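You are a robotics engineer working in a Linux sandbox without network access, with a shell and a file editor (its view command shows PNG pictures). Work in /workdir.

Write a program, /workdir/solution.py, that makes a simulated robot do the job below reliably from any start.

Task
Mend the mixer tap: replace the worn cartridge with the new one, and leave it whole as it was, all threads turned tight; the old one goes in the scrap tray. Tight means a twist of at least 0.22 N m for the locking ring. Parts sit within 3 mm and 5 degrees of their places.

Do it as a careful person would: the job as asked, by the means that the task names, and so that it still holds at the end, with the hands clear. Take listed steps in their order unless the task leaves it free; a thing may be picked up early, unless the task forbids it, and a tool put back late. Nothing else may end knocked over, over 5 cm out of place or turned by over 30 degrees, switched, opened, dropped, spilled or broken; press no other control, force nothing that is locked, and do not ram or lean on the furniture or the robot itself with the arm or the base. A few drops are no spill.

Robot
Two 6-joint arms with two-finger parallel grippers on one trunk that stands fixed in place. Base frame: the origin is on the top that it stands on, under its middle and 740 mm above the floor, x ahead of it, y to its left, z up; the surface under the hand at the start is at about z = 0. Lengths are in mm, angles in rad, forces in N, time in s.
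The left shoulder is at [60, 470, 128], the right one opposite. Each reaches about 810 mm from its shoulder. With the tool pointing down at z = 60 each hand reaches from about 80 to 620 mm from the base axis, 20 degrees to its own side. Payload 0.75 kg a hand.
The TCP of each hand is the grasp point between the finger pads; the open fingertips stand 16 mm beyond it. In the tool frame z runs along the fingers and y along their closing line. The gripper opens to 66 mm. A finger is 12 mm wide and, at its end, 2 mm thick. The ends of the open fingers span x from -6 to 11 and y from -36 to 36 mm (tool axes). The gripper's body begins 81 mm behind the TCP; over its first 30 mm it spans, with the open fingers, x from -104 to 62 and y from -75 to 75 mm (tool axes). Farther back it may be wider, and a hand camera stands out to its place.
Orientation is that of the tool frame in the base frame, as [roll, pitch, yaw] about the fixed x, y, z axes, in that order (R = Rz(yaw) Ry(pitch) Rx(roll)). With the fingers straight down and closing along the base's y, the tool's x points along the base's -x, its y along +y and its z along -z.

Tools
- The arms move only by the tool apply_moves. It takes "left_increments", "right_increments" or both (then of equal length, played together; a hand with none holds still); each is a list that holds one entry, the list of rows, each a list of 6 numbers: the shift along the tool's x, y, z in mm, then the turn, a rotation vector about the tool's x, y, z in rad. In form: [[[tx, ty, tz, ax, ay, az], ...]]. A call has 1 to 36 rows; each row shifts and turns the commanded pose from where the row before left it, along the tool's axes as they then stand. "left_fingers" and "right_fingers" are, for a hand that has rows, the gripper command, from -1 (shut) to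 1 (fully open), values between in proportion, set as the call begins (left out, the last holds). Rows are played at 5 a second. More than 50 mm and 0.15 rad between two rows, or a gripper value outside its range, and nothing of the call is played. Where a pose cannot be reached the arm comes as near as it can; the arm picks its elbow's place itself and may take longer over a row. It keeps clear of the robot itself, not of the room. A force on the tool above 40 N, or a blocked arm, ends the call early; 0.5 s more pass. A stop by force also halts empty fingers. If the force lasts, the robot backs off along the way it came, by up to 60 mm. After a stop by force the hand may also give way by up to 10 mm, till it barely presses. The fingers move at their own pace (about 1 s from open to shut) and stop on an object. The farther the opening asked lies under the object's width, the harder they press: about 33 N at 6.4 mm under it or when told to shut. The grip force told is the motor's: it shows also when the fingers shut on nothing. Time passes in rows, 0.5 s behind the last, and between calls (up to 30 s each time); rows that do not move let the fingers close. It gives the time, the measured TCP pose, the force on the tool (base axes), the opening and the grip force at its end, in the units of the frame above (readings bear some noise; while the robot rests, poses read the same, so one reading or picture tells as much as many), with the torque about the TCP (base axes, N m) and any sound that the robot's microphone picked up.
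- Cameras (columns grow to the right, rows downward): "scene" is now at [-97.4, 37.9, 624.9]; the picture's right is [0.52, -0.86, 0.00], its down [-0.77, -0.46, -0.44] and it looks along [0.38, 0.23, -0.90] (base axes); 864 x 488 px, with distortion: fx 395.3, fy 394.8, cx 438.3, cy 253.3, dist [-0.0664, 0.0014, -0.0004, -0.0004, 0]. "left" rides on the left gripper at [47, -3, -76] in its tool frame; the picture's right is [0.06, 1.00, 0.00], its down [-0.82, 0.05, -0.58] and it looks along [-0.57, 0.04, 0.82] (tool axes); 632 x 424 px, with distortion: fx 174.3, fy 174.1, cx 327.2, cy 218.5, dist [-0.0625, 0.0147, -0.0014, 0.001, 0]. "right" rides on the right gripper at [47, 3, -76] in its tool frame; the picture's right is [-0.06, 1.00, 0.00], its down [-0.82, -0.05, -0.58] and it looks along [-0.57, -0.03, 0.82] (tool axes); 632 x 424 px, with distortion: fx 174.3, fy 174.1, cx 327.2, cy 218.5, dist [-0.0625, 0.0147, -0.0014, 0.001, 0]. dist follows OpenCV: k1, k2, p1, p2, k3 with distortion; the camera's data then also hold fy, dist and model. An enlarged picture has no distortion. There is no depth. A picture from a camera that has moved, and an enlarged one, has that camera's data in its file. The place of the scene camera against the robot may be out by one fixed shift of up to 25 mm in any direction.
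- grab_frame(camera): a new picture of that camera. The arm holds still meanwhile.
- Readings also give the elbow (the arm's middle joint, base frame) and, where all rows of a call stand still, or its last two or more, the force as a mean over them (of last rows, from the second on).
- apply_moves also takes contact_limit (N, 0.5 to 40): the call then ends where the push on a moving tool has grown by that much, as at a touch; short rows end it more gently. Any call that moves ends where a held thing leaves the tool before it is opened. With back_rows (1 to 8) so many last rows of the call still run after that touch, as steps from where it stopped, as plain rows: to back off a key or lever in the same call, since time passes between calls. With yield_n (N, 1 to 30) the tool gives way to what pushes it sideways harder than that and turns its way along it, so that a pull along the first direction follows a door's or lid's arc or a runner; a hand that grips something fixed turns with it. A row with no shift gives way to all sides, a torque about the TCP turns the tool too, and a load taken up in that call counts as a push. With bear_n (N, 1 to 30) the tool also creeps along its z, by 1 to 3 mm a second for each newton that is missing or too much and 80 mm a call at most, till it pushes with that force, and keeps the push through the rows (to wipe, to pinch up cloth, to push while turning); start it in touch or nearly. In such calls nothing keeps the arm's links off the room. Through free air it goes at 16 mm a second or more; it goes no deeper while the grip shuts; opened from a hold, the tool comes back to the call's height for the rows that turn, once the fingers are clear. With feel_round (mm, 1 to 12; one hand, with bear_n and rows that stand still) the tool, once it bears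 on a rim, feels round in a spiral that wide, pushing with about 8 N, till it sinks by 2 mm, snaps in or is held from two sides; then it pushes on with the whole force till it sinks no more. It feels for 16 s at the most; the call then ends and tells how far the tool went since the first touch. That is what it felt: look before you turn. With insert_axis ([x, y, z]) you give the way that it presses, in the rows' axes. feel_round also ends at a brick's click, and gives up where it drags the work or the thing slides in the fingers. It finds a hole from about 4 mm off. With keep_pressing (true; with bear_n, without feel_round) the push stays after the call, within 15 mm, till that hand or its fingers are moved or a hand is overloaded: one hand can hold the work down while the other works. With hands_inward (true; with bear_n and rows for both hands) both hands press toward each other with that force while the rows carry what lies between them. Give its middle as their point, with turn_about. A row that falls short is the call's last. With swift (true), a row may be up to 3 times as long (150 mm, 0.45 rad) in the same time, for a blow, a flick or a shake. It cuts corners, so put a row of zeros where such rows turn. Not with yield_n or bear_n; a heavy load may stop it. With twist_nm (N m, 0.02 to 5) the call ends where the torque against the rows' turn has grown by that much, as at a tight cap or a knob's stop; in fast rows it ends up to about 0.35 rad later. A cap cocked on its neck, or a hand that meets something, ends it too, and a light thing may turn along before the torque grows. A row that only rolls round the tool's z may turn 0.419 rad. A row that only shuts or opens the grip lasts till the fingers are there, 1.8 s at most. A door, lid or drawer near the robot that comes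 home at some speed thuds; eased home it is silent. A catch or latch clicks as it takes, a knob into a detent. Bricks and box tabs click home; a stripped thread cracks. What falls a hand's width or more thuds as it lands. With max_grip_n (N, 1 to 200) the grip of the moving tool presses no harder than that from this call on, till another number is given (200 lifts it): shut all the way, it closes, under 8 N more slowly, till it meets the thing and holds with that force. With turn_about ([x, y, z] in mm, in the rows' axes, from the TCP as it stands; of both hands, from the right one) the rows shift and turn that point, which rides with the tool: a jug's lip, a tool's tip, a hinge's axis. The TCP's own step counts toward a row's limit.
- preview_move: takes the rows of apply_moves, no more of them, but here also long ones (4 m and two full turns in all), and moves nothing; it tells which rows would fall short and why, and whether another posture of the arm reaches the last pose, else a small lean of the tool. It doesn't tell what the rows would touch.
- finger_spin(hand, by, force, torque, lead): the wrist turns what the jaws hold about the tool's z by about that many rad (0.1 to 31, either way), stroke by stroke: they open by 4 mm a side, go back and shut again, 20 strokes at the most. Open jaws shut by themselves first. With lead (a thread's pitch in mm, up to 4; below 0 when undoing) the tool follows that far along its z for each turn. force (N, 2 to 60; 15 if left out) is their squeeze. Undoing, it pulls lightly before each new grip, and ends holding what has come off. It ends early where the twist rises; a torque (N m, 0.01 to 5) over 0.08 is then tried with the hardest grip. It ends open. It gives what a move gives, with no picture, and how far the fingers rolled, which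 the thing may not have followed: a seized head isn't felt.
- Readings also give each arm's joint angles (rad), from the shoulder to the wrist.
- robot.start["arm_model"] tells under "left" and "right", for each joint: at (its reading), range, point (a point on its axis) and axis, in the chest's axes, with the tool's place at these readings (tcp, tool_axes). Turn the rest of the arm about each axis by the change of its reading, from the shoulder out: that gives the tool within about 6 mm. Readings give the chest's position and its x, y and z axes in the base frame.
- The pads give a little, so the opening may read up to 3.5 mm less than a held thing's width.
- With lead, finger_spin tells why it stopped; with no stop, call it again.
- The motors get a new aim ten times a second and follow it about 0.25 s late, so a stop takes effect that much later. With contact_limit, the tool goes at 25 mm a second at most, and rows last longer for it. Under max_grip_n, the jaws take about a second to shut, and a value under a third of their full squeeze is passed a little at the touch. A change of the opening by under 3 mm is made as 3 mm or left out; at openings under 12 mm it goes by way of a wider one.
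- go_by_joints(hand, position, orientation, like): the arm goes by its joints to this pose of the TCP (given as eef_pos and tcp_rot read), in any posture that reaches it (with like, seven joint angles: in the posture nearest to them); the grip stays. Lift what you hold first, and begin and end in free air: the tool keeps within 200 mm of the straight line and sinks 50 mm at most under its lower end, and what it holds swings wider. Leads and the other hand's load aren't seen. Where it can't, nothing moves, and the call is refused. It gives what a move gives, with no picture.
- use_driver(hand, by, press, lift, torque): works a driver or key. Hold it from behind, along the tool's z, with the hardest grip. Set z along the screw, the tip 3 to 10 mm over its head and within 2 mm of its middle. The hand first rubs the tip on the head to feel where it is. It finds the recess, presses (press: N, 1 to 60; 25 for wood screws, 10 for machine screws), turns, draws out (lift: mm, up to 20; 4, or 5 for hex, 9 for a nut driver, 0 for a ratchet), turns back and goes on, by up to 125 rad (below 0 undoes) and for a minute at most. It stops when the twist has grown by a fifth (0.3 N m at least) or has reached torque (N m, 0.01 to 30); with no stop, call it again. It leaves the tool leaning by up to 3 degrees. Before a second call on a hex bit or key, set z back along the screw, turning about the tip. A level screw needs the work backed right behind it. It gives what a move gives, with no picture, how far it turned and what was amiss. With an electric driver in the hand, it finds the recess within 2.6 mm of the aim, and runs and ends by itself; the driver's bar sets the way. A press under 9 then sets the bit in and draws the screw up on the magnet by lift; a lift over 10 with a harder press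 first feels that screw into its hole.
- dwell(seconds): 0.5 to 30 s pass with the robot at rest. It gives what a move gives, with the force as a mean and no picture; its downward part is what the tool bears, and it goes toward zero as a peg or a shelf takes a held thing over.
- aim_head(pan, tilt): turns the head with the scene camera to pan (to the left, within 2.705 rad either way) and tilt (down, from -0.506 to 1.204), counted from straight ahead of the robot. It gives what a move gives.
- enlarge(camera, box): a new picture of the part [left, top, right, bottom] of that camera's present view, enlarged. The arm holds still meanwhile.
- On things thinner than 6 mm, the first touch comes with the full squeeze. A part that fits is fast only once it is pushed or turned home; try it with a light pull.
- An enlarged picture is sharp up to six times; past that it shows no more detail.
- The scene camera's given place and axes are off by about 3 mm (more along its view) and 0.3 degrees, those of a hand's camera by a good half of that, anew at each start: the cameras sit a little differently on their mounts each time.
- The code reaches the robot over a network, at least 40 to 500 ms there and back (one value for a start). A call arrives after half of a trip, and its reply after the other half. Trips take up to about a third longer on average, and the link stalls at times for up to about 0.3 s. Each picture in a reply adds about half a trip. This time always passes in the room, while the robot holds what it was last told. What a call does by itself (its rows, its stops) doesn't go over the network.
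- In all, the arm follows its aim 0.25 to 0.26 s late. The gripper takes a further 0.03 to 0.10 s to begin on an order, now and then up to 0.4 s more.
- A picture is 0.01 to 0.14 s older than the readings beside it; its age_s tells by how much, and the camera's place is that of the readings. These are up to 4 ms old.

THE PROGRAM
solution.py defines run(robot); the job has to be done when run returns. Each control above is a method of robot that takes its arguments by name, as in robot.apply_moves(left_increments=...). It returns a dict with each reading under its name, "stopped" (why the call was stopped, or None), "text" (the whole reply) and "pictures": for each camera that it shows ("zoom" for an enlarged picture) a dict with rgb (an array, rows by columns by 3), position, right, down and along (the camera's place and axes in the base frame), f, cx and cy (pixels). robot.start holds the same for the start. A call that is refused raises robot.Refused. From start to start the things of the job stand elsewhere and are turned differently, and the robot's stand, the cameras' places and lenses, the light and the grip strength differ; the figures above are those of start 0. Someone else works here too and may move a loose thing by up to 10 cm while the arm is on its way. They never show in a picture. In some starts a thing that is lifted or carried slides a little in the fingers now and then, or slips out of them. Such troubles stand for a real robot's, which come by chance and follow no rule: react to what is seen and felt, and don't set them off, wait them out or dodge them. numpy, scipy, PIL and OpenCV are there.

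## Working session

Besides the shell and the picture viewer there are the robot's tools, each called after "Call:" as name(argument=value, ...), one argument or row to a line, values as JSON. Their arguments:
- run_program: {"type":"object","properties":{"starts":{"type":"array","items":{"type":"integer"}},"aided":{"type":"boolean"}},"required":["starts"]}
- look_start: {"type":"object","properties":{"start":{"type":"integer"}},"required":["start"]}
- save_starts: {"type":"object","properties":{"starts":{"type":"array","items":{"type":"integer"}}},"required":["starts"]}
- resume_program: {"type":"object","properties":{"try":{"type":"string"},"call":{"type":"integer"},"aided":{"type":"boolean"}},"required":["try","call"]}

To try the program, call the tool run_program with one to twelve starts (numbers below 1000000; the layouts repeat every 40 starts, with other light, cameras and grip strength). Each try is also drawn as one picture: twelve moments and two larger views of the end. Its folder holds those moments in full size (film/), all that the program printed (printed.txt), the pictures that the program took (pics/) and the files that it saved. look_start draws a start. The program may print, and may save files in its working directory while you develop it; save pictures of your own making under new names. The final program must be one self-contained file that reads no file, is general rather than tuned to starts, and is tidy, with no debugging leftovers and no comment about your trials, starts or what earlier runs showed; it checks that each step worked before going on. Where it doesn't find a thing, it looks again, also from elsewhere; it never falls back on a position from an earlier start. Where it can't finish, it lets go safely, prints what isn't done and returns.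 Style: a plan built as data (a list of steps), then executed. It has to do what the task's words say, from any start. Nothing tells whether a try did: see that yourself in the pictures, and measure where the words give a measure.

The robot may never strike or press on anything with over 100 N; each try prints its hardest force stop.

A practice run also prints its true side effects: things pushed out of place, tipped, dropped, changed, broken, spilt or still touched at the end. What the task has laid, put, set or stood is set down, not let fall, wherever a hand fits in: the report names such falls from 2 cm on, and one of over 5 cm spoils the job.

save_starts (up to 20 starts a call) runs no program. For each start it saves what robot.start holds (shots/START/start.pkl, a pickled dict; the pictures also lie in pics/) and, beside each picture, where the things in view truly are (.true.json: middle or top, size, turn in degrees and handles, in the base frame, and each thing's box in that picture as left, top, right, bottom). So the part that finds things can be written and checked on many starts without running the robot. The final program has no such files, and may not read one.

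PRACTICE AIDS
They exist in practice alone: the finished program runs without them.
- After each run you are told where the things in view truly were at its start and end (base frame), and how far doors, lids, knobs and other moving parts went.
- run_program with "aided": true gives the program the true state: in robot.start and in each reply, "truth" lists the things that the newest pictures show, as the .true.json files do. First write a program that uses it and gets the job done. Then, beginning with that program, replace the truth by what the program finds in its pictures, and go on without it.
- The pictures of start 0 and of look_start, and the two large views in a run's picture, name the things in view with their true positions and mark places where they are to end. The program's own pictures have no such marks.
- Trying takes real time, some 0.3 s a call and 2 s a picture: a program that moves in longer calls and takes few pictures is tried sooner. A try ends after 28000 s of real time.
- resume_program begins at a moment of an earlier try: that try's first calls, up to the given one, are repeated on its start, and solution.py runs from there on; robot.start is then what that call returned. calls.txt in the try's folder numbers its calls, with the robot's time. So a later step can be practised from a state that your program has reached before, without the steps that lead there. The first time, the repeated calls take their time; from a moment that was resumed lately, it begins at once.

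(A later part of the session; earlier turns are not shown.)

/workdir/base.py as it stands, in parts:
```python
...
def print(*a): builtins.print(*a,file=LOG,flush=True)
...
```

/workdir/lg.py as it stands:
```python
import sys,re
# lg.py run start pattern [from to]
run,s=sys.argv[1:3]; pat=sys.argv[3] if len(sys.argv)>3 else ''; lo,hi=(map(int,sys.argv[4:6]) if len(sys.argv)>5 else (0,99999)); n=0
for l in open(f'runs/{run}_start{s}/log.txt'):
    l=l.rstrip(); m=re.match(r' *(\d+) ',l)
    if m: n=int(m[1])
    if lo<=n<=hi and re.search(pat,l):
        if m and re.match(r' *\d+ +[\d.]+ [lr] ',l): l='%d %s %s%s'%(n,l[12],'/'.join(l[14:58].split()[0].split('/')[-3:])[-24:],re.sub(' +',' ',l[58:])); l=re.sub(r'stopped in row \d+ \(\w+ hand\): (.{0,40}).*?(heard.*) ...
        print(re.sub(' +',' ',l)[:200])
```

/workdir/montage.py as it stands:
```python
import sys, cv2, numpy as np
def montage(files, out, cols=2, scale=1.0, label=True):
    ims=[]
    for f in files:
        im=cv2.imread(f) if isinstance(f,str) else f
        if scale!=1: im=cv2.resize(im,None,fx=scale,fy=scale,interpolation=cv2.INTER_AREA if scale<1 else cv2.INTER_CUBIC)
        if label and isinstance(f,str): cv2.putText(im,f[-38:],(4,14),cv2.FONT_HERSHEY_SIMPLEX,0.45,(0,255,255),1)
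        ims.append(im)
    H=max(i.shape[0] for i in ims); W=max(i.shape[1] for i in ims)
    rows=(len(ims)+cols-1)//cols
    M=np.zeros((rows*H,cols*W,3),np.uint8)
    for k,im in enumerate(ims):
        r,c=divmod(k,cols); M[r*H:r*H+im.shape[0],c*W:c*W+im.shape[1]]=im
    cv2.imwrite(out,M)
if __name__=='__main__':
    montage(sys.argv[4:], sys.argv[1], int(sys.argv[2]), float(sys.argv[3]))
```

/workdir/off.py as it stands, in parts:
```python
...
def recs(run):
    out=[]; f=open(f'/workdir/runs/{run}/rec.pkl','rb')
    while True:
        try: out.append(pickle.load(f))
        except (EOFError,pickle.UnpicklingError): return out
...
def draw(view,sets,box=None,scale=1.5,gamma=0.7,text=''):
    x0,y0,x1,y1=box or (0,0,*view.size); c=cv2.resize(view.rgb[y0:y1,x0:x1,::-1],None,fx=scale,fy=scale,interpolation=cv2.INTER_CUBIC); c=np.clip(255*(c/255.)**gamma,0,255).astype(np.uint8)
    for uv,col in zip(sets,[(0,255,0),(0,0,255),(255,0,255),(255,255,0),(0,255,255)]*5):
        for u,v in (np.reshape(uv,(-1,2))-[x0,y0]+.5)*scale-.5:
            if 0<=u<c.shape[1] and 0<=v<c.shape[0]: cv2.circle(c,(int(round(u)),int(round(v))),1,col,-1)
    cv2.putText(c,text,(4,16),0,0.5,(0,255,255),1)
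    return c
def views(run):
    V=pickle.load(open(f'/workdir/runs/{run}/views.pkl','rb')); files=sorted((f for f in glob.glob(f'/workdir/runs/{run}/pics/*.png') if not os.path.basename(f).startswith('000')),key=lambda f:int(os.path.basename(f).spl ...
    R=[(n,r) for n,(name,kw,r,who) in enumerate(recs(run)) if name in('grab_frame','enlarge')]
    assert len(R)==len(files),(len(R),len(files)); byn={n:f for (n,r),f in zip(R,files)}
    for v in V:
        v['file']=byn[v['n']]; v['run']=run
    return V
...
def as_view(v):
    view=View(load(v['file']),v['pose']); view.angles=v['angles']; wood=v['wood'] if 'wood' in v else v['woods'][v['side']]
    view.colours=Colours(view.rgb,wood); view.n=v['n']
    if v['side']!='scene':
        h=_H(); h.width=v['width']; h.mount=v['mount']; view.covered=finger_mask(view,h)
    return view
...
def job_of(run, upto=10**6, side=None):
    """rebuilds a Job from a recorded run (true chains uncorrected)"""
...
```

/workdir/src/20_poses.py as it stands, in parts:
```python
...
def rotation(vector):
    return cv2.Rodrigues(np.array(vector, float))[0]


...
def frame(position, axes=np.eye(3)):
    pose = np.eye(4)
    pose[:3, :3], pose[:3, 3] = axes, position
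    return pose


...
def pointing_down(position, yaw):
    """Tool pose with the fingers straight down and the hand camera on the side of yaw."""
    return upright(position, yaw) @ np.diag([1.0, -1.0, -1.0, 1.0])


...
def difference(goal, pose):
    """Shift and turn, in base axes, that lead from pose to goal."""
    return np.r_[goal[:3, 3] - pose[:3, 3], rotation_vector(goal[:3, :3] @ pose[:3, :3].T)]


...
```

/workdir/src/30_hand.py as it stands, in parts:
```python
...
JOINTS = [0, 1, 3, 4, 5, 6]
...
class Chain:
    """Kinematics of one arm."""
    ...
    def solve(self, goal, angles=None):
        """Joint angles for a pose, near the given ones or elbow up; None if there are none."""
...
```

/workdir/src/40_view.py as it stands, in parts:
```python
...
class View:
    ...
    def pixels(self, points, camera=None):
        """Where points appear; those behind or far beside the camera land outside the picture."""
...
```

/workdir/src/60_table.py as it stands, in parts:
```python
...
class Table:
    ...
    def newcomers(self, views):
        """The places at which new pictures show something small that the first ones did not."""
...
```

```bash
cd /workdir && cat > t1.py <<'EOF'
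from off import *
for run,n in (('027_start173',734),('027_start168',942)):
    R=recs(run); st=R[0][2]; ch=Chain(st['arm_model']['left'],np.array(st['chest position']))
    k=n-1
    while R[k][0]!='apply_moves' or 'left_increments' not in R[k][1]: k-=1
    r=R[k][2]; ro,pi,ya=r['left_tcp_rot']; P=frame(r['left_eef_pos'],rotation([0,0,ya])@rotation([0,pi,0])@rotation([ro,0,0])); a=np.array(r['left_joint angles'])[JOINTS]
    print(run,k,P[:3,3],a, [x for x in r['text'].split('\n') if 'reach' in x]); print([x for x in R[n][2]['text'].split('\n') if 'reach' in x])
    for i,row in enumerate(R[n][1]['left_increments'][0]):
        P=P@frame(row[:3],rotation(row[3:])); b=ch.solve(P,a); a=a if b is None else b
        if i%2==0 or i>14: print(i+1,P[:3,3],b)
for z in (150,180,200,223,232,242,255):
    print(z,[None if (a:=ch.solve(pointing_down([60+r,470,z],np.pi))) is None else round(float(a[2]),2) for r in (480,490,500,512,520,530,540)])
EOF
python3 t1.py
```

```text
027_start173 732 [298.1 424.  336.6] [ 0.1  -0.32  1.54  0.11  1.93  0.08] []
['left hand out of reach, approached as far as the arm can: row 18 (row 18: the arm is stretched; short by 6.0 mm and 0.035 rad)']
1 [300.46 423.99 338.8 ] [ 0.12 -0.3   1.51  0.09  1.95  0.08]
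3 [332.31 413.22 327.08] [ 0.14 -0.21  1.47  0.09  1.9  -0.18]
5 [362.89 403.13 315.34] [ 0.16 -0.12  1.42  0.09  1.86 -0.44]
7 [393.51 393.09 303.58] [ 0.18 -0.02  1.34  0.09  1.83 -0.69]
9 [424.14 383.12 291.81] [ 0.19  0.08  1.26  0.09  1.81 -0.95]
11 [454.06 373.37 280.04] [ 0.2   0.19  1.15  0.09  1.82 -1.2 ]
13 [484.07 363.7  268.25] [ 0.21  0.31  1.01  0.09  1.83 -1.46]
15 [514.7  354.02 256.44] [ 0.21  0.45  0.84  0.09  1.87 -1.72]
16 [530.02 349.26 250.52] [ 0.22  0.53  0.72  0.09  1.91 -1.84]
17 [545.33 344.64 244.57] [ 0.22  0.63  0.57  0.09  1.96 -1.97]
18 [560.65 340.44 238.56] [ 0.22  0.83  0.22  0.09  2.11 -2.09]
19 [558.79 342.01 247.09] [ 0.22  0.79  0.25  0.09  2.1  -2.09]
027_start168 939 [178.9 -36.5 243.7] [ 1.35  0.81  0.24 -0.02  2.08 -2.11] []
['left hand out of reach, approached as far as the arm can: row 9 (row 9: the arm is stretched; short by 6.0 mm and 0.052 rad)']
1 [177.64 -34.67 265.22] None
3 [206.86 -38.76 265.26] None
5 [233.01 -48.25 246.45] None
7 [232.16 -45.31 244.67] None
9 [232.52 -43.38 243.08] None
11 [231.39 -36.97 260.14] [ 1.25  0.78  0.23 -0.02  1.99 -1.06]
13 [231.75 -35.04 258.44] None
15 [232.1  -33.06 256.73] None
16 [233.7  -36.23 237.52] None
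17 [221.99 -30.4  254.69] None
18 [193.94 -24.16 252.87] [ 1.31  0.7   0.41 -0.02  2.01 -0.14]
19 [166.62 -20.63 251.25] [ 1.37  0.59  0.62 -0.02  1.9  -0.  ]
20 [168.37 -22.67 243.25] [ 1.36  0.61  0.62 -0.02  1.91 -0.01]
150 [1.22, 1.15, 1.08, 1.0, 0.93, 0.84, 0.74]
180 [1.12, 1.05, 0.98, 0.88, 0.81, 0.7, 0.56]
200 [1.05, 0.98, 0.9, 0.79, 0.7, 0.56, 0.33]
223 [0.95, 0.87, 0.78, 0.64, 0.52, None, None]
232 [0.91, 0.82, 0.72, 0.57, 0.42, None, None]
242 [0.85, 0.76, 0.65, 0.46, None, None, None]
255 [0.77, 0.67, 0.53, None, None, None, None]
```

```bash
cd /workdir && cat > t1.py <<'EOF'
from off import *
def rd(r): 
    ro,pi,ya=r['left_tcp_rot']; return frame(r['left_eef_pos'],rotation([0,0,ya])@rotation([0,pi,0])@rotation([ro,0,0]))
for run,ns in (('027_start173',(734,)),('027_start168',(939,942))):
    R=recs(run); st=R[0][2]; ch=Chain(st['arm_model']['left'],np.array(st['chest position'])); P=rd(st); a=np.array(st['left_joint angles'])[JOINTS]
    for n,(name,kw,r,who) in enumerate(R[:ns[-1]+1]):
        if name!='apply_moves' or 'left_increments' not in kw: continue
        rows=kw['left_increments'][0]
        for i,row in enumerate(rows):
            P=P@frame(row[:3],rotation(row[3:]))
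            if n in ns and i>=len(rows)-4: print(n,i+1,P[:3,3],ch.solve(P,a))
        a=np.array(r['left_joint angles'])[JOINTS]; b=ch.solve(P,a)
        if b is not None and (n%60==0 or a[2]<0.5): print('   ',n,'lag mrad',((b-a)*1000).round(),'elbow',a[2])
        if r['stopped'] or 'out of reach' in r['text']: print(n,'STOP',r['stopped'],difference(P,rd(r))); P=rd(r)
EOF
python3 t1.py
```

```text
    17 lag mrad [ -0. -14.  17.   9. -14.   1.] elbow 0.377
    25 lag mrad [ -1. -19.  -8.   8.   5.   9.] elbow 0.449
    28 lag mrad [ -1. -30.   7.   9.  -4.   0.] elbow 0.414
    31 lag mrad [ -3. -27.  -5.   9.   7.   2.] elbow 0.449
    60 lag mrad [-2. -0.  0.  7.  0. -3.] elbow 0.908
    100 lag mrad [ -2.  -1. -16.   8.   6.  -3.] elbow 0.389
    104 lag mrad [ -1.   6. -20.  11.   8.   6.] elbow 0.394
    123 lag mrad [-2. -3. -5.  8. -1. -7.] elbow 0.457
    128 lag mrad [  1.   3. -29.  11.  15.   5.] elbow 0.403
    173 lag mrad [ -0. -29.  24.   9. -15.  -1.] elbow 0.476
    198 lag mrad [  2. -46.  94.  10. -52.  -3.] elbow 0.279
    202 lag mrad [  2. -24.  42.  15. -24.   5.] elbow 0.332
    219 lag mrad [  0. -20.  31.  10. -19.   0.] elbow 0.421
    224 lag mrad [ -1. -33.  49.  16. -27.   8.] elbow 0.325
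    240 lag mrad [11. -6.  6. -0.  1.  9.] elbow 1.573
    269 lag mrad [ -1. -21.  29.  15. -20.   6.] elbow 0.471
    300 lag mrad [ 3.  2.  7. 15. -4. -2.] elbow 1.0
    345 lag mrad [ -4. -11.  19.  16. -14.   9.] elbow 0.426
    346 lag mrad [  0. -18.  15.  15. -16.   2.] elbow 0.415
    363 lag mrad [  2. -39.  80.  11. -47.  -1.] elbow 0.3
    369 lag mrad [  2. -56.  49.  15. -28.   9.] elbow 0.332
    387 lag mrad [  0. -66. 134.  11. -73.   1.] elbow 0.246
    391 lag mrad [ -0. -56. 112.  15. -66.   4.] elbow 0.269
    408 lag mrad [  3. -33.  58.   9. -37.   5.] elbow 0.401
    413 lag mrad [ -1. -18.  30.  17. -22.  14.] elbow 0.351
    431 lag mrad [ -4. -52. 101.  13. -56.   3.] elbow 0.279
    433 lag mrad [ -4. -30.  24.  19. -14.  11.] elbow 0.431
    436 lag mrad [ -0. -25.  46.  15. -31.  11.] elbow 0.335
    453 lag mrad [ -2. -31.  50.  16. -31.  10.] elbow 0.33
    455 lag mrad [ -2. -28.  19.  17. -16.  16.] elbow 0.436
    458 lag mrad [ -2. -30. -15.  20.   4.  18.] elbow 0.396
    475 lag mrad [ -2. -39.  78.  16. -49.   5.] elbow 0.302
    481 lag mrad [ -1.   2. -27.  18.   6.  17.] elbow 0.421
    500 lag mrad [ -0. -25.  57.  15. -35.   6.] elbow 0.323
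    505 lag mrad [ -3. -26.  53.  18. -36.  12.] elbow 0.328
    522 lag mrad [ -3. -32.  33.  16. -19.   6.] elbow 0.347
    528 lag mrad [ -3. -16.  25.  15. -19.   7.] elbow 0.356
    552 lag mrad [ -3. -16.  20.  18. -18.  14.] elbow 0.487
    600 lag mrad [  7.  11.  16.  17. -14.   3.] elbow 2.267
    660 lag mrad [  4.  11.  22.  24.  -7. -12.] elbow 2.155
    720 lag mrad [-1.  4. 23. -6. -4.  9.] elbow 1.7
734 16 [528.31 348.88 248.  ] [ 0.22  0.52  0.75  0.09  1.89 -1.84]
734 17 [543.62 344.35 242.  ] [ 0.22  0.62  0.61  0.09  1.94 -1.97]
734 18 [558.95 340.23 235.94] [ 0.22  0.76  0.37  0.09  2.04 -2.1 ]
734 19 [557.1  341.76 244.48] [ 0.22  0.73  0.38  0.09  2.03 -2.09]
    734 lag mrad [ -1. -41.  67.  -7. -38. -43.] elbow 0.311
734 STOP None [-0.2   1.56  2.58  0.   -0.02 -0.04]
    17 lag mrad [ -3. -25.  45.  10. -27.   0.] elbow 0.375
    25 lag mrad [ -4. -15.  10.  13.  -8.   2.] elbow 0.403
    28 lag mrad [ -4. -27.  11.   8.  -6.  -0.] elbow 0.405
    60 lag mrad [ -5. -43.  -8.  10.  -4.   1.] elbow 0.88
73 STOP None [-15.06 -12.58   3.49   0.     0.01  -0.04]
    120 lag mrad [  1. -12.  -4.  11.  -3.  -6.] elbow 2.056
    180 lag mrad [ -8. -23.  -6. -16.  -4.   7.] elbow 2.639
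    240 lag mrad [ -1.   4.   8.  14. -10. -10.] elbow 1.955
    300 lag mrad [ -4.   5. -11.  15.   0.  -9.] elbow 1.534
    316 lag mrad [  5. -52.  93.  -5. -55.  -0.] elbow 0.314
    320 lag mrad [  6. -45. 105.  -4. -61.   6.] elbow 0.3
    353 lag mrad [  6. -41.  93.  -5. -55.  -0.] elbow 0.314
    355 lag mrad [  8. -43.  61.  -5. -35.   3.] elbow 0.34
    357 lag mrad [  4. -61.  82.   1. -47.   6.] elbow 0.323
    360 lag mrad [ 19. -15.   6. -12.  -6.  15.] elbow 1.571
    420 lag mrad [  7.  19.   1.  14. -17.  -6.] elbow 2.279
    540 lag mrad [  1.  21.   5.  19. -19. -10.] elbow 2.48
    660 lag mrad [ 16.   1.  10.  -4. -13.  10.] elbow 1.553
    728 lag mrad [  3. -17.  51.   4. -39.   7.] elbow 0.457
    743 lag mrad [  1. -60. 136.   5. -85.   5.] elbow 0.288
    749 lag mrad [  2. -46.  70.   5. -49.  12.] elbow 0.377
    768 lag mrad [   3.  -79.  180.    4. -104.    7.] elbow 0.244
    772 lag mrad [  2. -56. 110.   3. -72.  14.] elbow 0.312
    790 lag mrad [  5. -58. 120.   4. -78.   5.] elbow 0.304
    795 lag mrad [  0. -38.  95.   5. -70.  10.] elbow 0.433
    813 lag mrad [   4.  -86.  199.    5. -116.    5.] elbow 0.225
    815 lag mrad [  2. -69. 142.   4. -85.   6.] elbow 0.276
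    817 lag mrad [  1. -68. 141.   6. -86.  11.] elbow 0.281
    868 lag mrad [  3. -62. 152.   7. -93.  11.] elbow 0.272
    874 lag mrad [  2. -92. 130.   5. -87.  12.] elbow 0.332
    893 lag mrad [  5. -67. 159.   2. -99.   5.] elbow 0.265
    898 lag mrad [   2.  -80.  185.    3. -112.   16.] elbow 0.237
    916 lag mrad [  2. -53. 131.   5. -87.   2.] elbow 0.293
    921 lag mrad [   0.  -71.  167.    5. -105.   11.] elbow 0.255
939 33 [184.94 -12.03 233.11] [ 1.32  0.55  0.75 -0.02  1.83  4.31]
939 34 [180.94 -26.04 229.88] [ 1.34  0.62  0.63 -0.02  1.88  4.25]
939 35 [176.94 -40.05 226.65] [ 1.35  0.73  0.45 -0.02  1.95  4.18]
939 36 [177.75 -37.68 235.37] [ 1.35  0.71  0.46 -0.02  1.95  4.18]
    939 lag mrad [   1.  -98.  222.    5. -132.    4.] elbow 0.237
942 17 [220.85 -31.49 246.24] [ 1.27  0.68  0.47 -0.02  1.9  -0.26]
942 18 [192.81 -25.25 244.39] [ 1.32  0.64  0.54 -0.02  1.92 -0.13]
942 19 [165.49 -21.72 242.76] [ 1.37  0.56  0.7  -0.02  1.84 -0.  ]
942 20 [167.22 -23.85 234.79] [ 1.36  0.58  0.7  -0.02  1.84 -0.  ]
    942 lag mrad [ 107. -227.  400.    4. -108. 1371.] elbow 0.295
942 STOP None [-64.28  20.95   4.89   0.01   0.08   1.26]
```

```bash
cd /workdir && cat > t1.py <<'EOF'
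from off import *
def rd(r): 
    ro,pi,ya=r['left_tcp_rot']; return frame(r['left_eef_pos'],rotation([0,0,ya])@rotation([0,pi,0])@rotation([ro,0,0]))
def replay(R,f):
    P=rd(R[0][2]); out=[]
    for n,(name,kw,r,who) in enumerate(R):
        if name!='apply_moves' or 'left_increments' not in kw: continue
        for row in kw['left_increments'][0]: P=f(P,np.array(row))
        if r['stopped'] or 'out of reach' in r['text']: break
        out.append(np.r_[n,difference(P,rd(r))*[1,1,1,1000,1000,1000]])
    return np.array(out)
H={'exact':lambda P,r:P@frame(r[:3],rotation(r[3:]))}
for a,b in ((1,3),(2,4),(1,4),(2,3),(3,3),(3,4)): H[f'round{a}{b}']=lambda P,r,a=a,b=b:P@frame(r[:3].round(a),rotation(r[3:].round(b)))
for run in ('027_start173','027_start171','027_start172','027_start170'):
    R=recs(run); print(run)
    for k,f in H.items():
        o=replay(R,f); print('  ',k,len(o),'std',o[:,1:].std(0))
    o=replay(R,H['exact'])
    for c in np.array_split(o,6): print('      ',c[0,0],np.median(c[:,1:],0))
EOF
python3 t1.py
```

```text
027_start173
   exact 310 std [ 2.03  2.02  8.52 17.26  9.49  5.9 ]
   round13 310 std [ 4.87  3.44  9.22 16.65 16.24  9.51]
   round24 310 std [ 2.1   2.15  8.6  17.2   9.7   5.33]
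   round14 310 std [ 2.    2.09  8.08 17.2   9.7   5.33]
   round23 310 std [ 4.94  3.5   9.54 16.65 16.24  9.51]
   round33 310 std [ 4.94  3.47  9.51 16.65 16.24  9.51]
   round34 310 std [ 2.11  2.13  8.54 17.2   9.7   5.33]
       9.0 [ -0.59   1.81  12.1  -24.33  -0.58  -0.07]
       144.0 [-2.47 -0.25  5.05 -5.52 10.99 -2.1 ]
       302.0 [ -2.71  -0.74   9.76 -24.73   8.58   1.1 ]
       391.0 [ -2.12  -1.4    1.91 -14.29   9.42   5.84]
       574.0 [-3.98 -0.38 -4.19  0.77 10.9   7.12]
       652.0 [-3.41 -0.03 -2.41 -0.83 12.98  8.28]
027_start171
   exact 50 std [ 1.    1.68  8.46 17.67  9.48  3.54]
   round13 50 std [ 1.84  1.7   7.67 16.84 13.2   4.09]
   round24 50 std [ 1.04  1.69  8.45 17.62  9.43  3.54]
   round14 50 std [ 1.02  1.66  8.29 17.62  9.43  3.54]
   round23 50 std [ 2.05  1.73  7.8  16.84 13.2   4.09]
   round33 50 std [ 2.04  1.73  7.81 16.84 13.2   4.09]
   round34 50 std [ 1.03  1.69  8.46 17.62  9.43  3.54]
       9.0 [ -2.     2.35   7.02 -18.39  -3.96  -1.58]
       42.0 [ -1.22   2.97  17.43 -35.53 -12.8    1.62]
       51.0 [-0.9  -0.4   0.31 -3.75  6.12 -2.  ]
       59.0 [ -0.6    0.32  12.59 -30.4   -7.77  -0.79]
       75.0 [-0.67 -0.66  1.15 -4.94  1.35 -3.24]
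       100.0 [-2.36  1.45 -3.79  6.26  7.85 -1.63]
027_start172
   exact 280 std [ 1.62  1.92  4.85 12.96  9.15  5.91]
   round13 280 std [ 2.28  2.24  4.54 13.98 12.07  7.27]
   round24 280 std [ 1.61  1.6   4.9  12.79  9.16  5.38]
   round14 280 std [ 1.58  1.54  4.81 12.79  9.16  5.38]
   round23 280 std [ 2.26  2.34  4.68 13.98 12.07  7.27]
   round33 280 std [ 2.25  2.33  4.69 13.98 12.07  7.27]
   round34 280 std [ 1.61  1.6   4.88 12.79  9.16  5.38]
       15.0 [-0.94  0.36  2.15 -6.56 10.66 -3.4 ]
       99.0 [ -1.13   0.29   3.94 -13.05   8.89   1.2 ]
       168.0 [-1.74  3.37 -2.87  5.77  5.9   5.4 ]
       250.0 [-1.11  2.45  0.37  4.17  2.62  5.81]
       339.0 [-1.87  3.71 -1.4   7.31  3.98  5.7 ]
       404.0 [-1.89  2.3  -1.14  5.93  7.13  6.45]
027_start170
   exact 151 std [ 1.56  2.32  6.03 14.54  7.68  4.8 ]
   round13 151 std [ 1.85  2.28  6.5  16.58  8.04  5.75]
   round24 151 std [ 1.6   2.41  6.02 14.52  7.66  4.83]
   round14 151 std [ 1.51  2.34  5.94 14.52  7.66  4.83]
   round23 151 std [ 2.05  2.31  6.53 16.58  8.04  5.75]
   round33 151 std [ 2.04  2.31  6.54 16.58  8.04  5.75]
   round34 151 std [ 1.6   2.4   6.03 14.52  7.66  4.83]
       9.0 [ -0.92   1.81   8.93 -21.99   0.1   -3.18]
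       62.0 [-0.99  2.08 -1.23  6.69  7.07 -4.4 ]
       113.0 [-1.97  3.45 -0.57  5.23  7.2  -3.36]
       149.0 [-2.95  3.22 -2.11  5.13 10.35 -2.  ]
       189.0 [-1.77  1.65 -3.34  2.52  4.24 -3.57]
       217.0 [-1.8   0.78 -4.26  1.16  3.79 -3.62]
```

```bash
cd /workdir && cat > t1.py <<'EOF'
from off import *
def rd(r): 
    ro,pi,ya=r['left_tcp_rot']; return frame(r['left_eef_pos'],rotation([0,0,ya])@rotation([0,pi,0])@rotation([ro,0,0]))
def replay(R,f):
    st=R[0][2]; P=rd(st); out=[]; ch=Chain(st['arm_model']['left'],np.array(st['chest position'])); last=np.zeros(6); seg=0
    for n,(name,kw,r,who) in enumerate(R):
        if name!='apply_moves' or 'left_increments' not in kw: continue
        for row in kw['left_increments'][0]: P=f(P,np.array(row))
        if r['stopped'] or 'out of reach' in r['text']: break
        a=np.array(r['left_joint angles'])[JOINTS]; b=ch.solve(P,a)
        if b is not None and a[2]>0.8 and 'follow' in who: out.append(np.r_[n,(b-a)*1000,np.tanh((a-last)/0.01)])
        last=a
    return np.array(out)
H={'exact':lambda P,r:P@frame(r[:3],rotation(r[3:]))}
for a,b in ((1,4),(2,4),(3,4),(1,5),(2,5),(1,3)): H[f'round{a}{b}']=lambda P,r,a=a,b=b:P@frame(r[:3].round(a),rotation(r[3:].round(b)))
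H['f16']=lambda P,r:P@frame(np.float16(r[:3]).astype(float),rotation(np.float16(r[3:]).astype(float)))
for run in ('027_start173','027_start172','027_start170','026_start161','026_start163','024_start91','024_start93'):
    R=recs(run); print(run)
    for k,f in H.items():
        o=replay(R,f); print('  %8s'%k,len(o),int(o[-1,0]),'std',o[:,1:7].std(0),'first',o[:len(o)//3,1:7].mean(0).round(),'last',o[-len(o)//3:,1:7].mean(0).round())
EOF
python3 t1.py
```

```text
027_start173
     exact 77 725 std [ 6.87 11.29 12.62  9.66  6.13  9.08] first [-1. -8. -8.  8.  1. -4.] last [ 4. -9. 13. 11. -8.  5.]
   round14 77 725 std [ 7.   11.16 10.18  8.6   5.36  9.37] first [-1. -9. -7.  9.  1. -4.] last [ 5. -9.  4.  9.  1. 10.]
   round24 77 725 std [ 7.48 11.2  11.9   9.58  5.67  8.84] first [-1. -8. -8.  9.  1. -4.] last [ 6. -6. 10. 13. -6.  5.]
   round34 77 725 std [ 7.4  11.17 11.54  9.48  5.49  8.78] first [-1. -8. -8.  9.  1. -4.] last [ 5. -6.  9. 13. -5.  5.]
   round15 77 725 std [ 6.39 11.19 10.83  8.63  5.43  9.07] first [-1. -9. -7.  8.  1. -4.] last [  3. -12.   8.   8.  -1.   9.]
   round25 77 725 std [ 6.89 11.35 12.97  9.77  6.38  9.12] first [-1. -8. -8.  8.  1. -4.] last [ 4. -9. 14. 12. -9.  4.]
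   round13 77 725 std [12.52 11.55 20.99 15.77 13.44 13.94] first [ -2. -11.   4.  11. -14.  -2.] last [ 14. -14.  16.  39.  -0.  21.]
       f16 77 725 std [ 6.55 11.82 10.83  9.62  5.45  7.56] first [-1. -8. -8.  8.  1. -4.] last [ 2. -5.  8. 11. -5.  0.]
027_start172
     exact 82 472 std [ 5.18 13.71  9.53  8.23  7.53  7.62] first [ -3. -10.   3.   6.  -3.  -4.] last [-4. -9. -0. -2.  2.  4.]
   round14 82 472 std [ 4.98 13.22  7.76  9.19  6.46  7.53] first [-3. -8. -2.  7.  0. -5.] last [-0. -4. -2. -0. -1.  3.]
   round24 82 472 std [ 4.75 14.06  9.29  8.77  7.66  8.22] first [-3. -9.  2.  7. -3. -5.] last [-2. -5. -3. -1.  2.  2.]
   round34 82 472 std [ 4.75 14.09  9.34  8.77  7.69  8.18] first [-3. -9.  2.  7. -2. -5.] last [-2. -5. -4. -1.  3.  2.]
   round15 82 472 std [ 4.87 12.98  8.04  8.75  6.5   6.51] first [-3. -9. -1.  6. -0. -3.] last [-2. -7.  2. -1. -1.  4.]
   round25 82 472 std [ 5.13 13.74  9.48  8.21  7.5   7.71] first [ -3. -10.   3.   6.  -3.  -4.] last [-4. -8.  0. -2.  1.  3.]
   round13 82 472 std [ 8.62 16.87 13.84 19.73 12.44 19.47] first [-0. -7. -8.  2.  7. -3.] last [ -9.  -3. -16.  -2.  27.   4.]
       f16 82 472 std [ 4.86 14.36  9.14  8.35  7.51  8.15] first [-2. -9.  1.  6. -3. -6.] last [-1. -4. -5. -3.  3.  1.]
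027_start170
     exact 42 252 std [ 5.66 12.3   8.95  6.65  5.61  5.34] first [-2. -9.  1.  6. -1. -6.] last [  0. -10.   2.   4.  -3.  -4.]
   round14 42 252 std [ 5.   12.21  8.78  6.82  5.71  6.23] first [-2. -8.  1.  6. -3. -6.] last [-0. -5. -4.  5. -1. -7.]
   round24 42 252 std [ 5.66 12.5   9.19  6.59  5.75  5.56] first [-2. -9.  1.  6. -1. -7.] last [ 1. -9.  0.  5. -2. -6.]
   round34 42 252 std [ 5.69 12.51  9.22  6.6   5.78  5.53] first [-2. -9.  1.  6. -1. -7.] last [ 0. -9.  1.  5. -2. -6.]
   round15 42 252 std [ 4.78 12.05  8.36  6.71  5.31  5.89] first [-2. -8.  1.  6. -3. -5.] last [-0. -6. -3.  5. -2. -5.]
   round25 42 252 std [ 5.61 12.29  8.91  6.65  5.57  5.35] first [-2. -9.  1.  6. -1. -6.] last [  0. -10.   1.   5.  -3.  -4.]
   round13 42 252 std [ 5.8  14.89  7.97 11.1   5.91 12.92] first [  2. -11.   8.   2. -11.   3.] last [ 9. -8.  3. -0. -7.  1.]
       f16 42 252 std [ 5.72 12.26  8.89  6.7   5.62  5.27] first [-2. -9.  1.  6. -1. -5.] last [  1. -10.   2.   4.  -3.  -4.]
026_start161
     exact 127 701 std [ 7.93 13.01 10.64  7.94  8.07  9.75] first [ 3. -0. -8. -5.  5.  6.] last [ 8. -5. -2. -8. -1. 14.]
   round14 127 701 std [ 7.07 12.79  9.12  6.7   6.29  8.77] first [ 3.  1. -4. -3.  1.  3.] last [ 6. -2. -5. -5. -1. 10.]
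   round24 127 701 std [ 7.01 12.52 10.07  7.4   8.11  9.22] first [ 3. -0. -8. -4.  6.  5.] last [ 8. -1. -2. -4. -4. 10.]
   round34 127 701 std [ 7.02 12.55 10.1   7.36  7.98  9.23] first [ 3. -0. -8. -4.  5.  5.] last [ 8. -1. -2. -4. -4. 10.]
   round15 127 701 std [ 7.94 13.29  9.51  7.36  6.8   9.21] first [ 3.  0. -3. -4.  1.  5.] last [ 7. -5. -5. -9.  2. 14.]
   round25 127 701 std [ 7.88 12.89 10.51  7.93  8.06  9.69] first [ 3. -1. -8. -5.  6.  6.] last [ 8. -4. -2. -8. -2. 14.]
   round13 127 701 std [15.8  21.8  20.99 19.95 18.37 24.06] first [ 4. -2. -2. -3.  3.  5.] last [ 16.   3. -27. -26.  35.  33.]
       f16 127 701 std [ 8.29 12.76  9.93  7.67  7.68  9.86] first [ 3. -0. -8. -5.  5.  6.] last [11. -1. -6. -8. -1. 13.]
026_start163
     exact 214 1176 std [11.81 17.85 17.93 11.93  9.59 14.33] first [ 3. -5. -3.  2. -1.  5.] last [14. -0. -8.  0.  0. 21.]
   round14 214 1176 std [ 6.23 14.57 11.17 10.39  7.05  8.97] first [ 1. -4. -1.  1. -3.  3.] last [ 5. -5. -3.  3.  2.  8.]
   round24 214 1176 std [12.24 16.46 17.13 10.82  9.52 14.94] first [ 3. -5. -3.  2. -2.  4.] last [ 15.   3. -16.   3.   4.  19.]
   round34 214 1176 std [11.56 16.33 16.85 10.87  9.39 14.31] first [ 3. -5. -2.  2. -2.  4.] last [ 15.   2. -14.   3.   4.  18.]
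   round15 214 1176 std [ 6.71 15.77 12.73 11.89  7.08  8.88] first [ 1. -4. -2.  1. -2.  4.] last [ 4. -7.  2.  0. -2. 11.]
   round25 214 1176 std [12.45 17.86 17.92 11.89  9.64 14.93] first [ 3. -4. -3.  2. -0.  5.] last [ 15.   1. -10.  -0.   1.  22.]
   round13 214 1176 std [26.57 52.71 32.92 33.59 31.98 33.38] first [  3.  -8.  -3.   9.   8. -30.] last [  3.  25.  -3.  60. -28. -68.]
       f16 214 1176 std [11.56 15.35 12.23 10.69  7.6  14.06] first [ 2. -4. -4.  1.  1.  2.] last [ 12.   4. -13.  -1.   3.  15.]
024_start91
     exact 35 423 std [ 7.54 13.6   8.3   5.9   6.11 10.98] first [ 2.  3.  0.  7. -3.  3.] last [-2. -6. -4.  9. -2. -2.]
   round14 35 423 std [ 5.1  13.35  7.79  5.82  6.25  8.62] first [-0. -1.  1.  7. -0. -1.] last [-2. -8. -5.  9.  1. -6.]
   round24 35 423 std [ 6.12 13.81  7.76  5.8   6.2   9.9 ] first [ 1.  3.  1.  7. -4.  0.] last [-4. -7. -3.  9. -3. -8.]
   round34 35 423 std [ 6.2  13.78  7.8   5.8   6.12  9.98] first [ 1.  3.  0.  7. -3.  0.] last [-4. -7. -3.  9. -3. -8.]
   round15 35 423 std [ 6.34 13.19  8.29  5.9   6.39  9.61] first [ 0. -1.  0.  7.  0.  1.] last [ 0. -7. -6.  9.  1.  0.]
   round25 35 423 std [ 7.31 13.64  8.21  5.88  6.15 10.76] first [ 1.  3.  1.  7. -4.  2.] last [-2. -6. -3.  9. -3. -2.]
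   round13 35 423 std [ 8.32 18.14 13.49 12.01  9.57 20.69] first [-2. -0. -4.  6. 12. -5.] last [-10.  -3.  -9.  12.  13. -42.]
       f16 35 423 std [ 4.57 14.03  7.32  5.89  6.05  7.84] first [-0.  2.  1.  7. -3. -3.] last [ -5.  -8.  -1.   9.  -3. -10.]
024_start93
     exact 33 416 std [ 4.15 16.08 11.66  4.14  6.29  5.57] first [ -3. -14.   2.   9.  -4.  -2.] last [ -5.  -9. -10.  10.  -1.  -1.]
   round14 33 416 std [ 2.72 15.22 10.42  3.83  5.49  4.55] first [ -2. -15.   4.   9.  -5.  -2.] last [ -3. -13.  -5.  10.  -2.  -4.]
   round24 33 416 std [ 3.6  15.78 10.67  3.91  6.64  5.26] first [ -3. -14.   3.   9.  -5.  -2.] last [-6. -8. -9. 10. -2. -6.]
   round34 33 416 std [ 3.62 15.75 10.77  3.91  6.56  5.27] first [ -3. -14.   3.   9.  -5.  -2.] last [ -5.  -8. -10.  10.  -2.  -6.]
   round15 33 416 std [ 3.29 15.56 11.58  4.02  5.48  4.89] first [ -2. -15.   3.   9.  -4.  -2.] last [ -2. -13.  -5.  10.  -2.   1.]
   round25 33 416 std [ 4.05 16.07 11.47  4.11  6.35  5.47] first [ -3. -14.   2.   9.  -4.  -2.] last [-5. -9. -9. 10. -2. -2.]
   round13 33 416 std [ 4.08 16.7  10.61  7.63  6.96  8.33] first [ -2. -17.   3.   8.  -1.   2.] last [ -7. -15.  -5.   0.   2.  -4.]
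       f16 33 416 std [ 3.43 15.98 10.54  3.93  6.42  5.1 ] first [ -3. -15.   3.   9.  -5.  -3.] last [ -5. -10.  -8.  10.  -2.  -3.]
```

```bash
cd /workdir && python3 lg.py 027 167 'LIKELY' 1150 1200 ; python3 lg.py 027 168 'LIKELY' 700 1000 | head -2;  python3 lg.py 027 166 'LIKELY' 490 520 ; cat > t1.py <<'EOF'
from off import *
ims=[]
for run,lo in (('027_start167',1157),('027_start168',700),('027_start166',495)):
    V=views(run); job=job_of(run); now=[v for v in V if 'likely_places' in v['who'] and v['n']>=lo][:3]; vs=[as_view(v) for v in now][::-1]
    P=np.array(list(job.table.newcomers(vs)))
    ims+=[draw(job.table.first[0],[],scale=0.8,text=run+' first'),draw(vs[0],[vs[0].pixels(P+d) for d in ([0,0,0],[3,0,0],[0,3,0])],scale=0.8,text=str(now[-1]['n']))]
montage(ims,'v/a.png',2)
EOF
python3 t1.py
```

```text
1168 LIKELY new cartridge [318. 141. 18.] [240. 39. 18.] [219. 38. 58.] [210. -16. 58.] [342. 64. 18.] [415. 93. 18.] [342. -19. 18.] [478. 180. 18.] [ 83. 266. 18.] [120. 321. 18.] [179. -26. 160.] T
 740 LIKELY locking ring [191. -31. 58.] [245. 20. 18.] [222. 19. 58.] [366. -77. 18.] [274. 175. 18.] [386. 44. 18.] [391. 25. 18.] [ 391. -155. 18.] [160. -14. 58.] [239. -21. 18.] [217. -19. 58.] [
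 957 LIKELY locking ring [191. -31. 58.] [245. 20. 18.] [223. 19. 58.] [366. -77. 18.] [274. 175. 18.] [386. 44. 18.] [391. 25. 18.] [410. -82. 18.] [160. -14. 58.] [239. -21. 18.] [217. -19. 58.] [16
 508 LIKELY worn cartridge [400. 20. 18.] [367. 18. 58.] [215. 180. 18.] [ 303. -160. 18.] [152. 146. 18.] [ 332. -204. 18.] [288. 22. 58.] [409. 27. 18.] [375. 26. 58.] [313. 14. 160.] TRUE [ 316.19 
```

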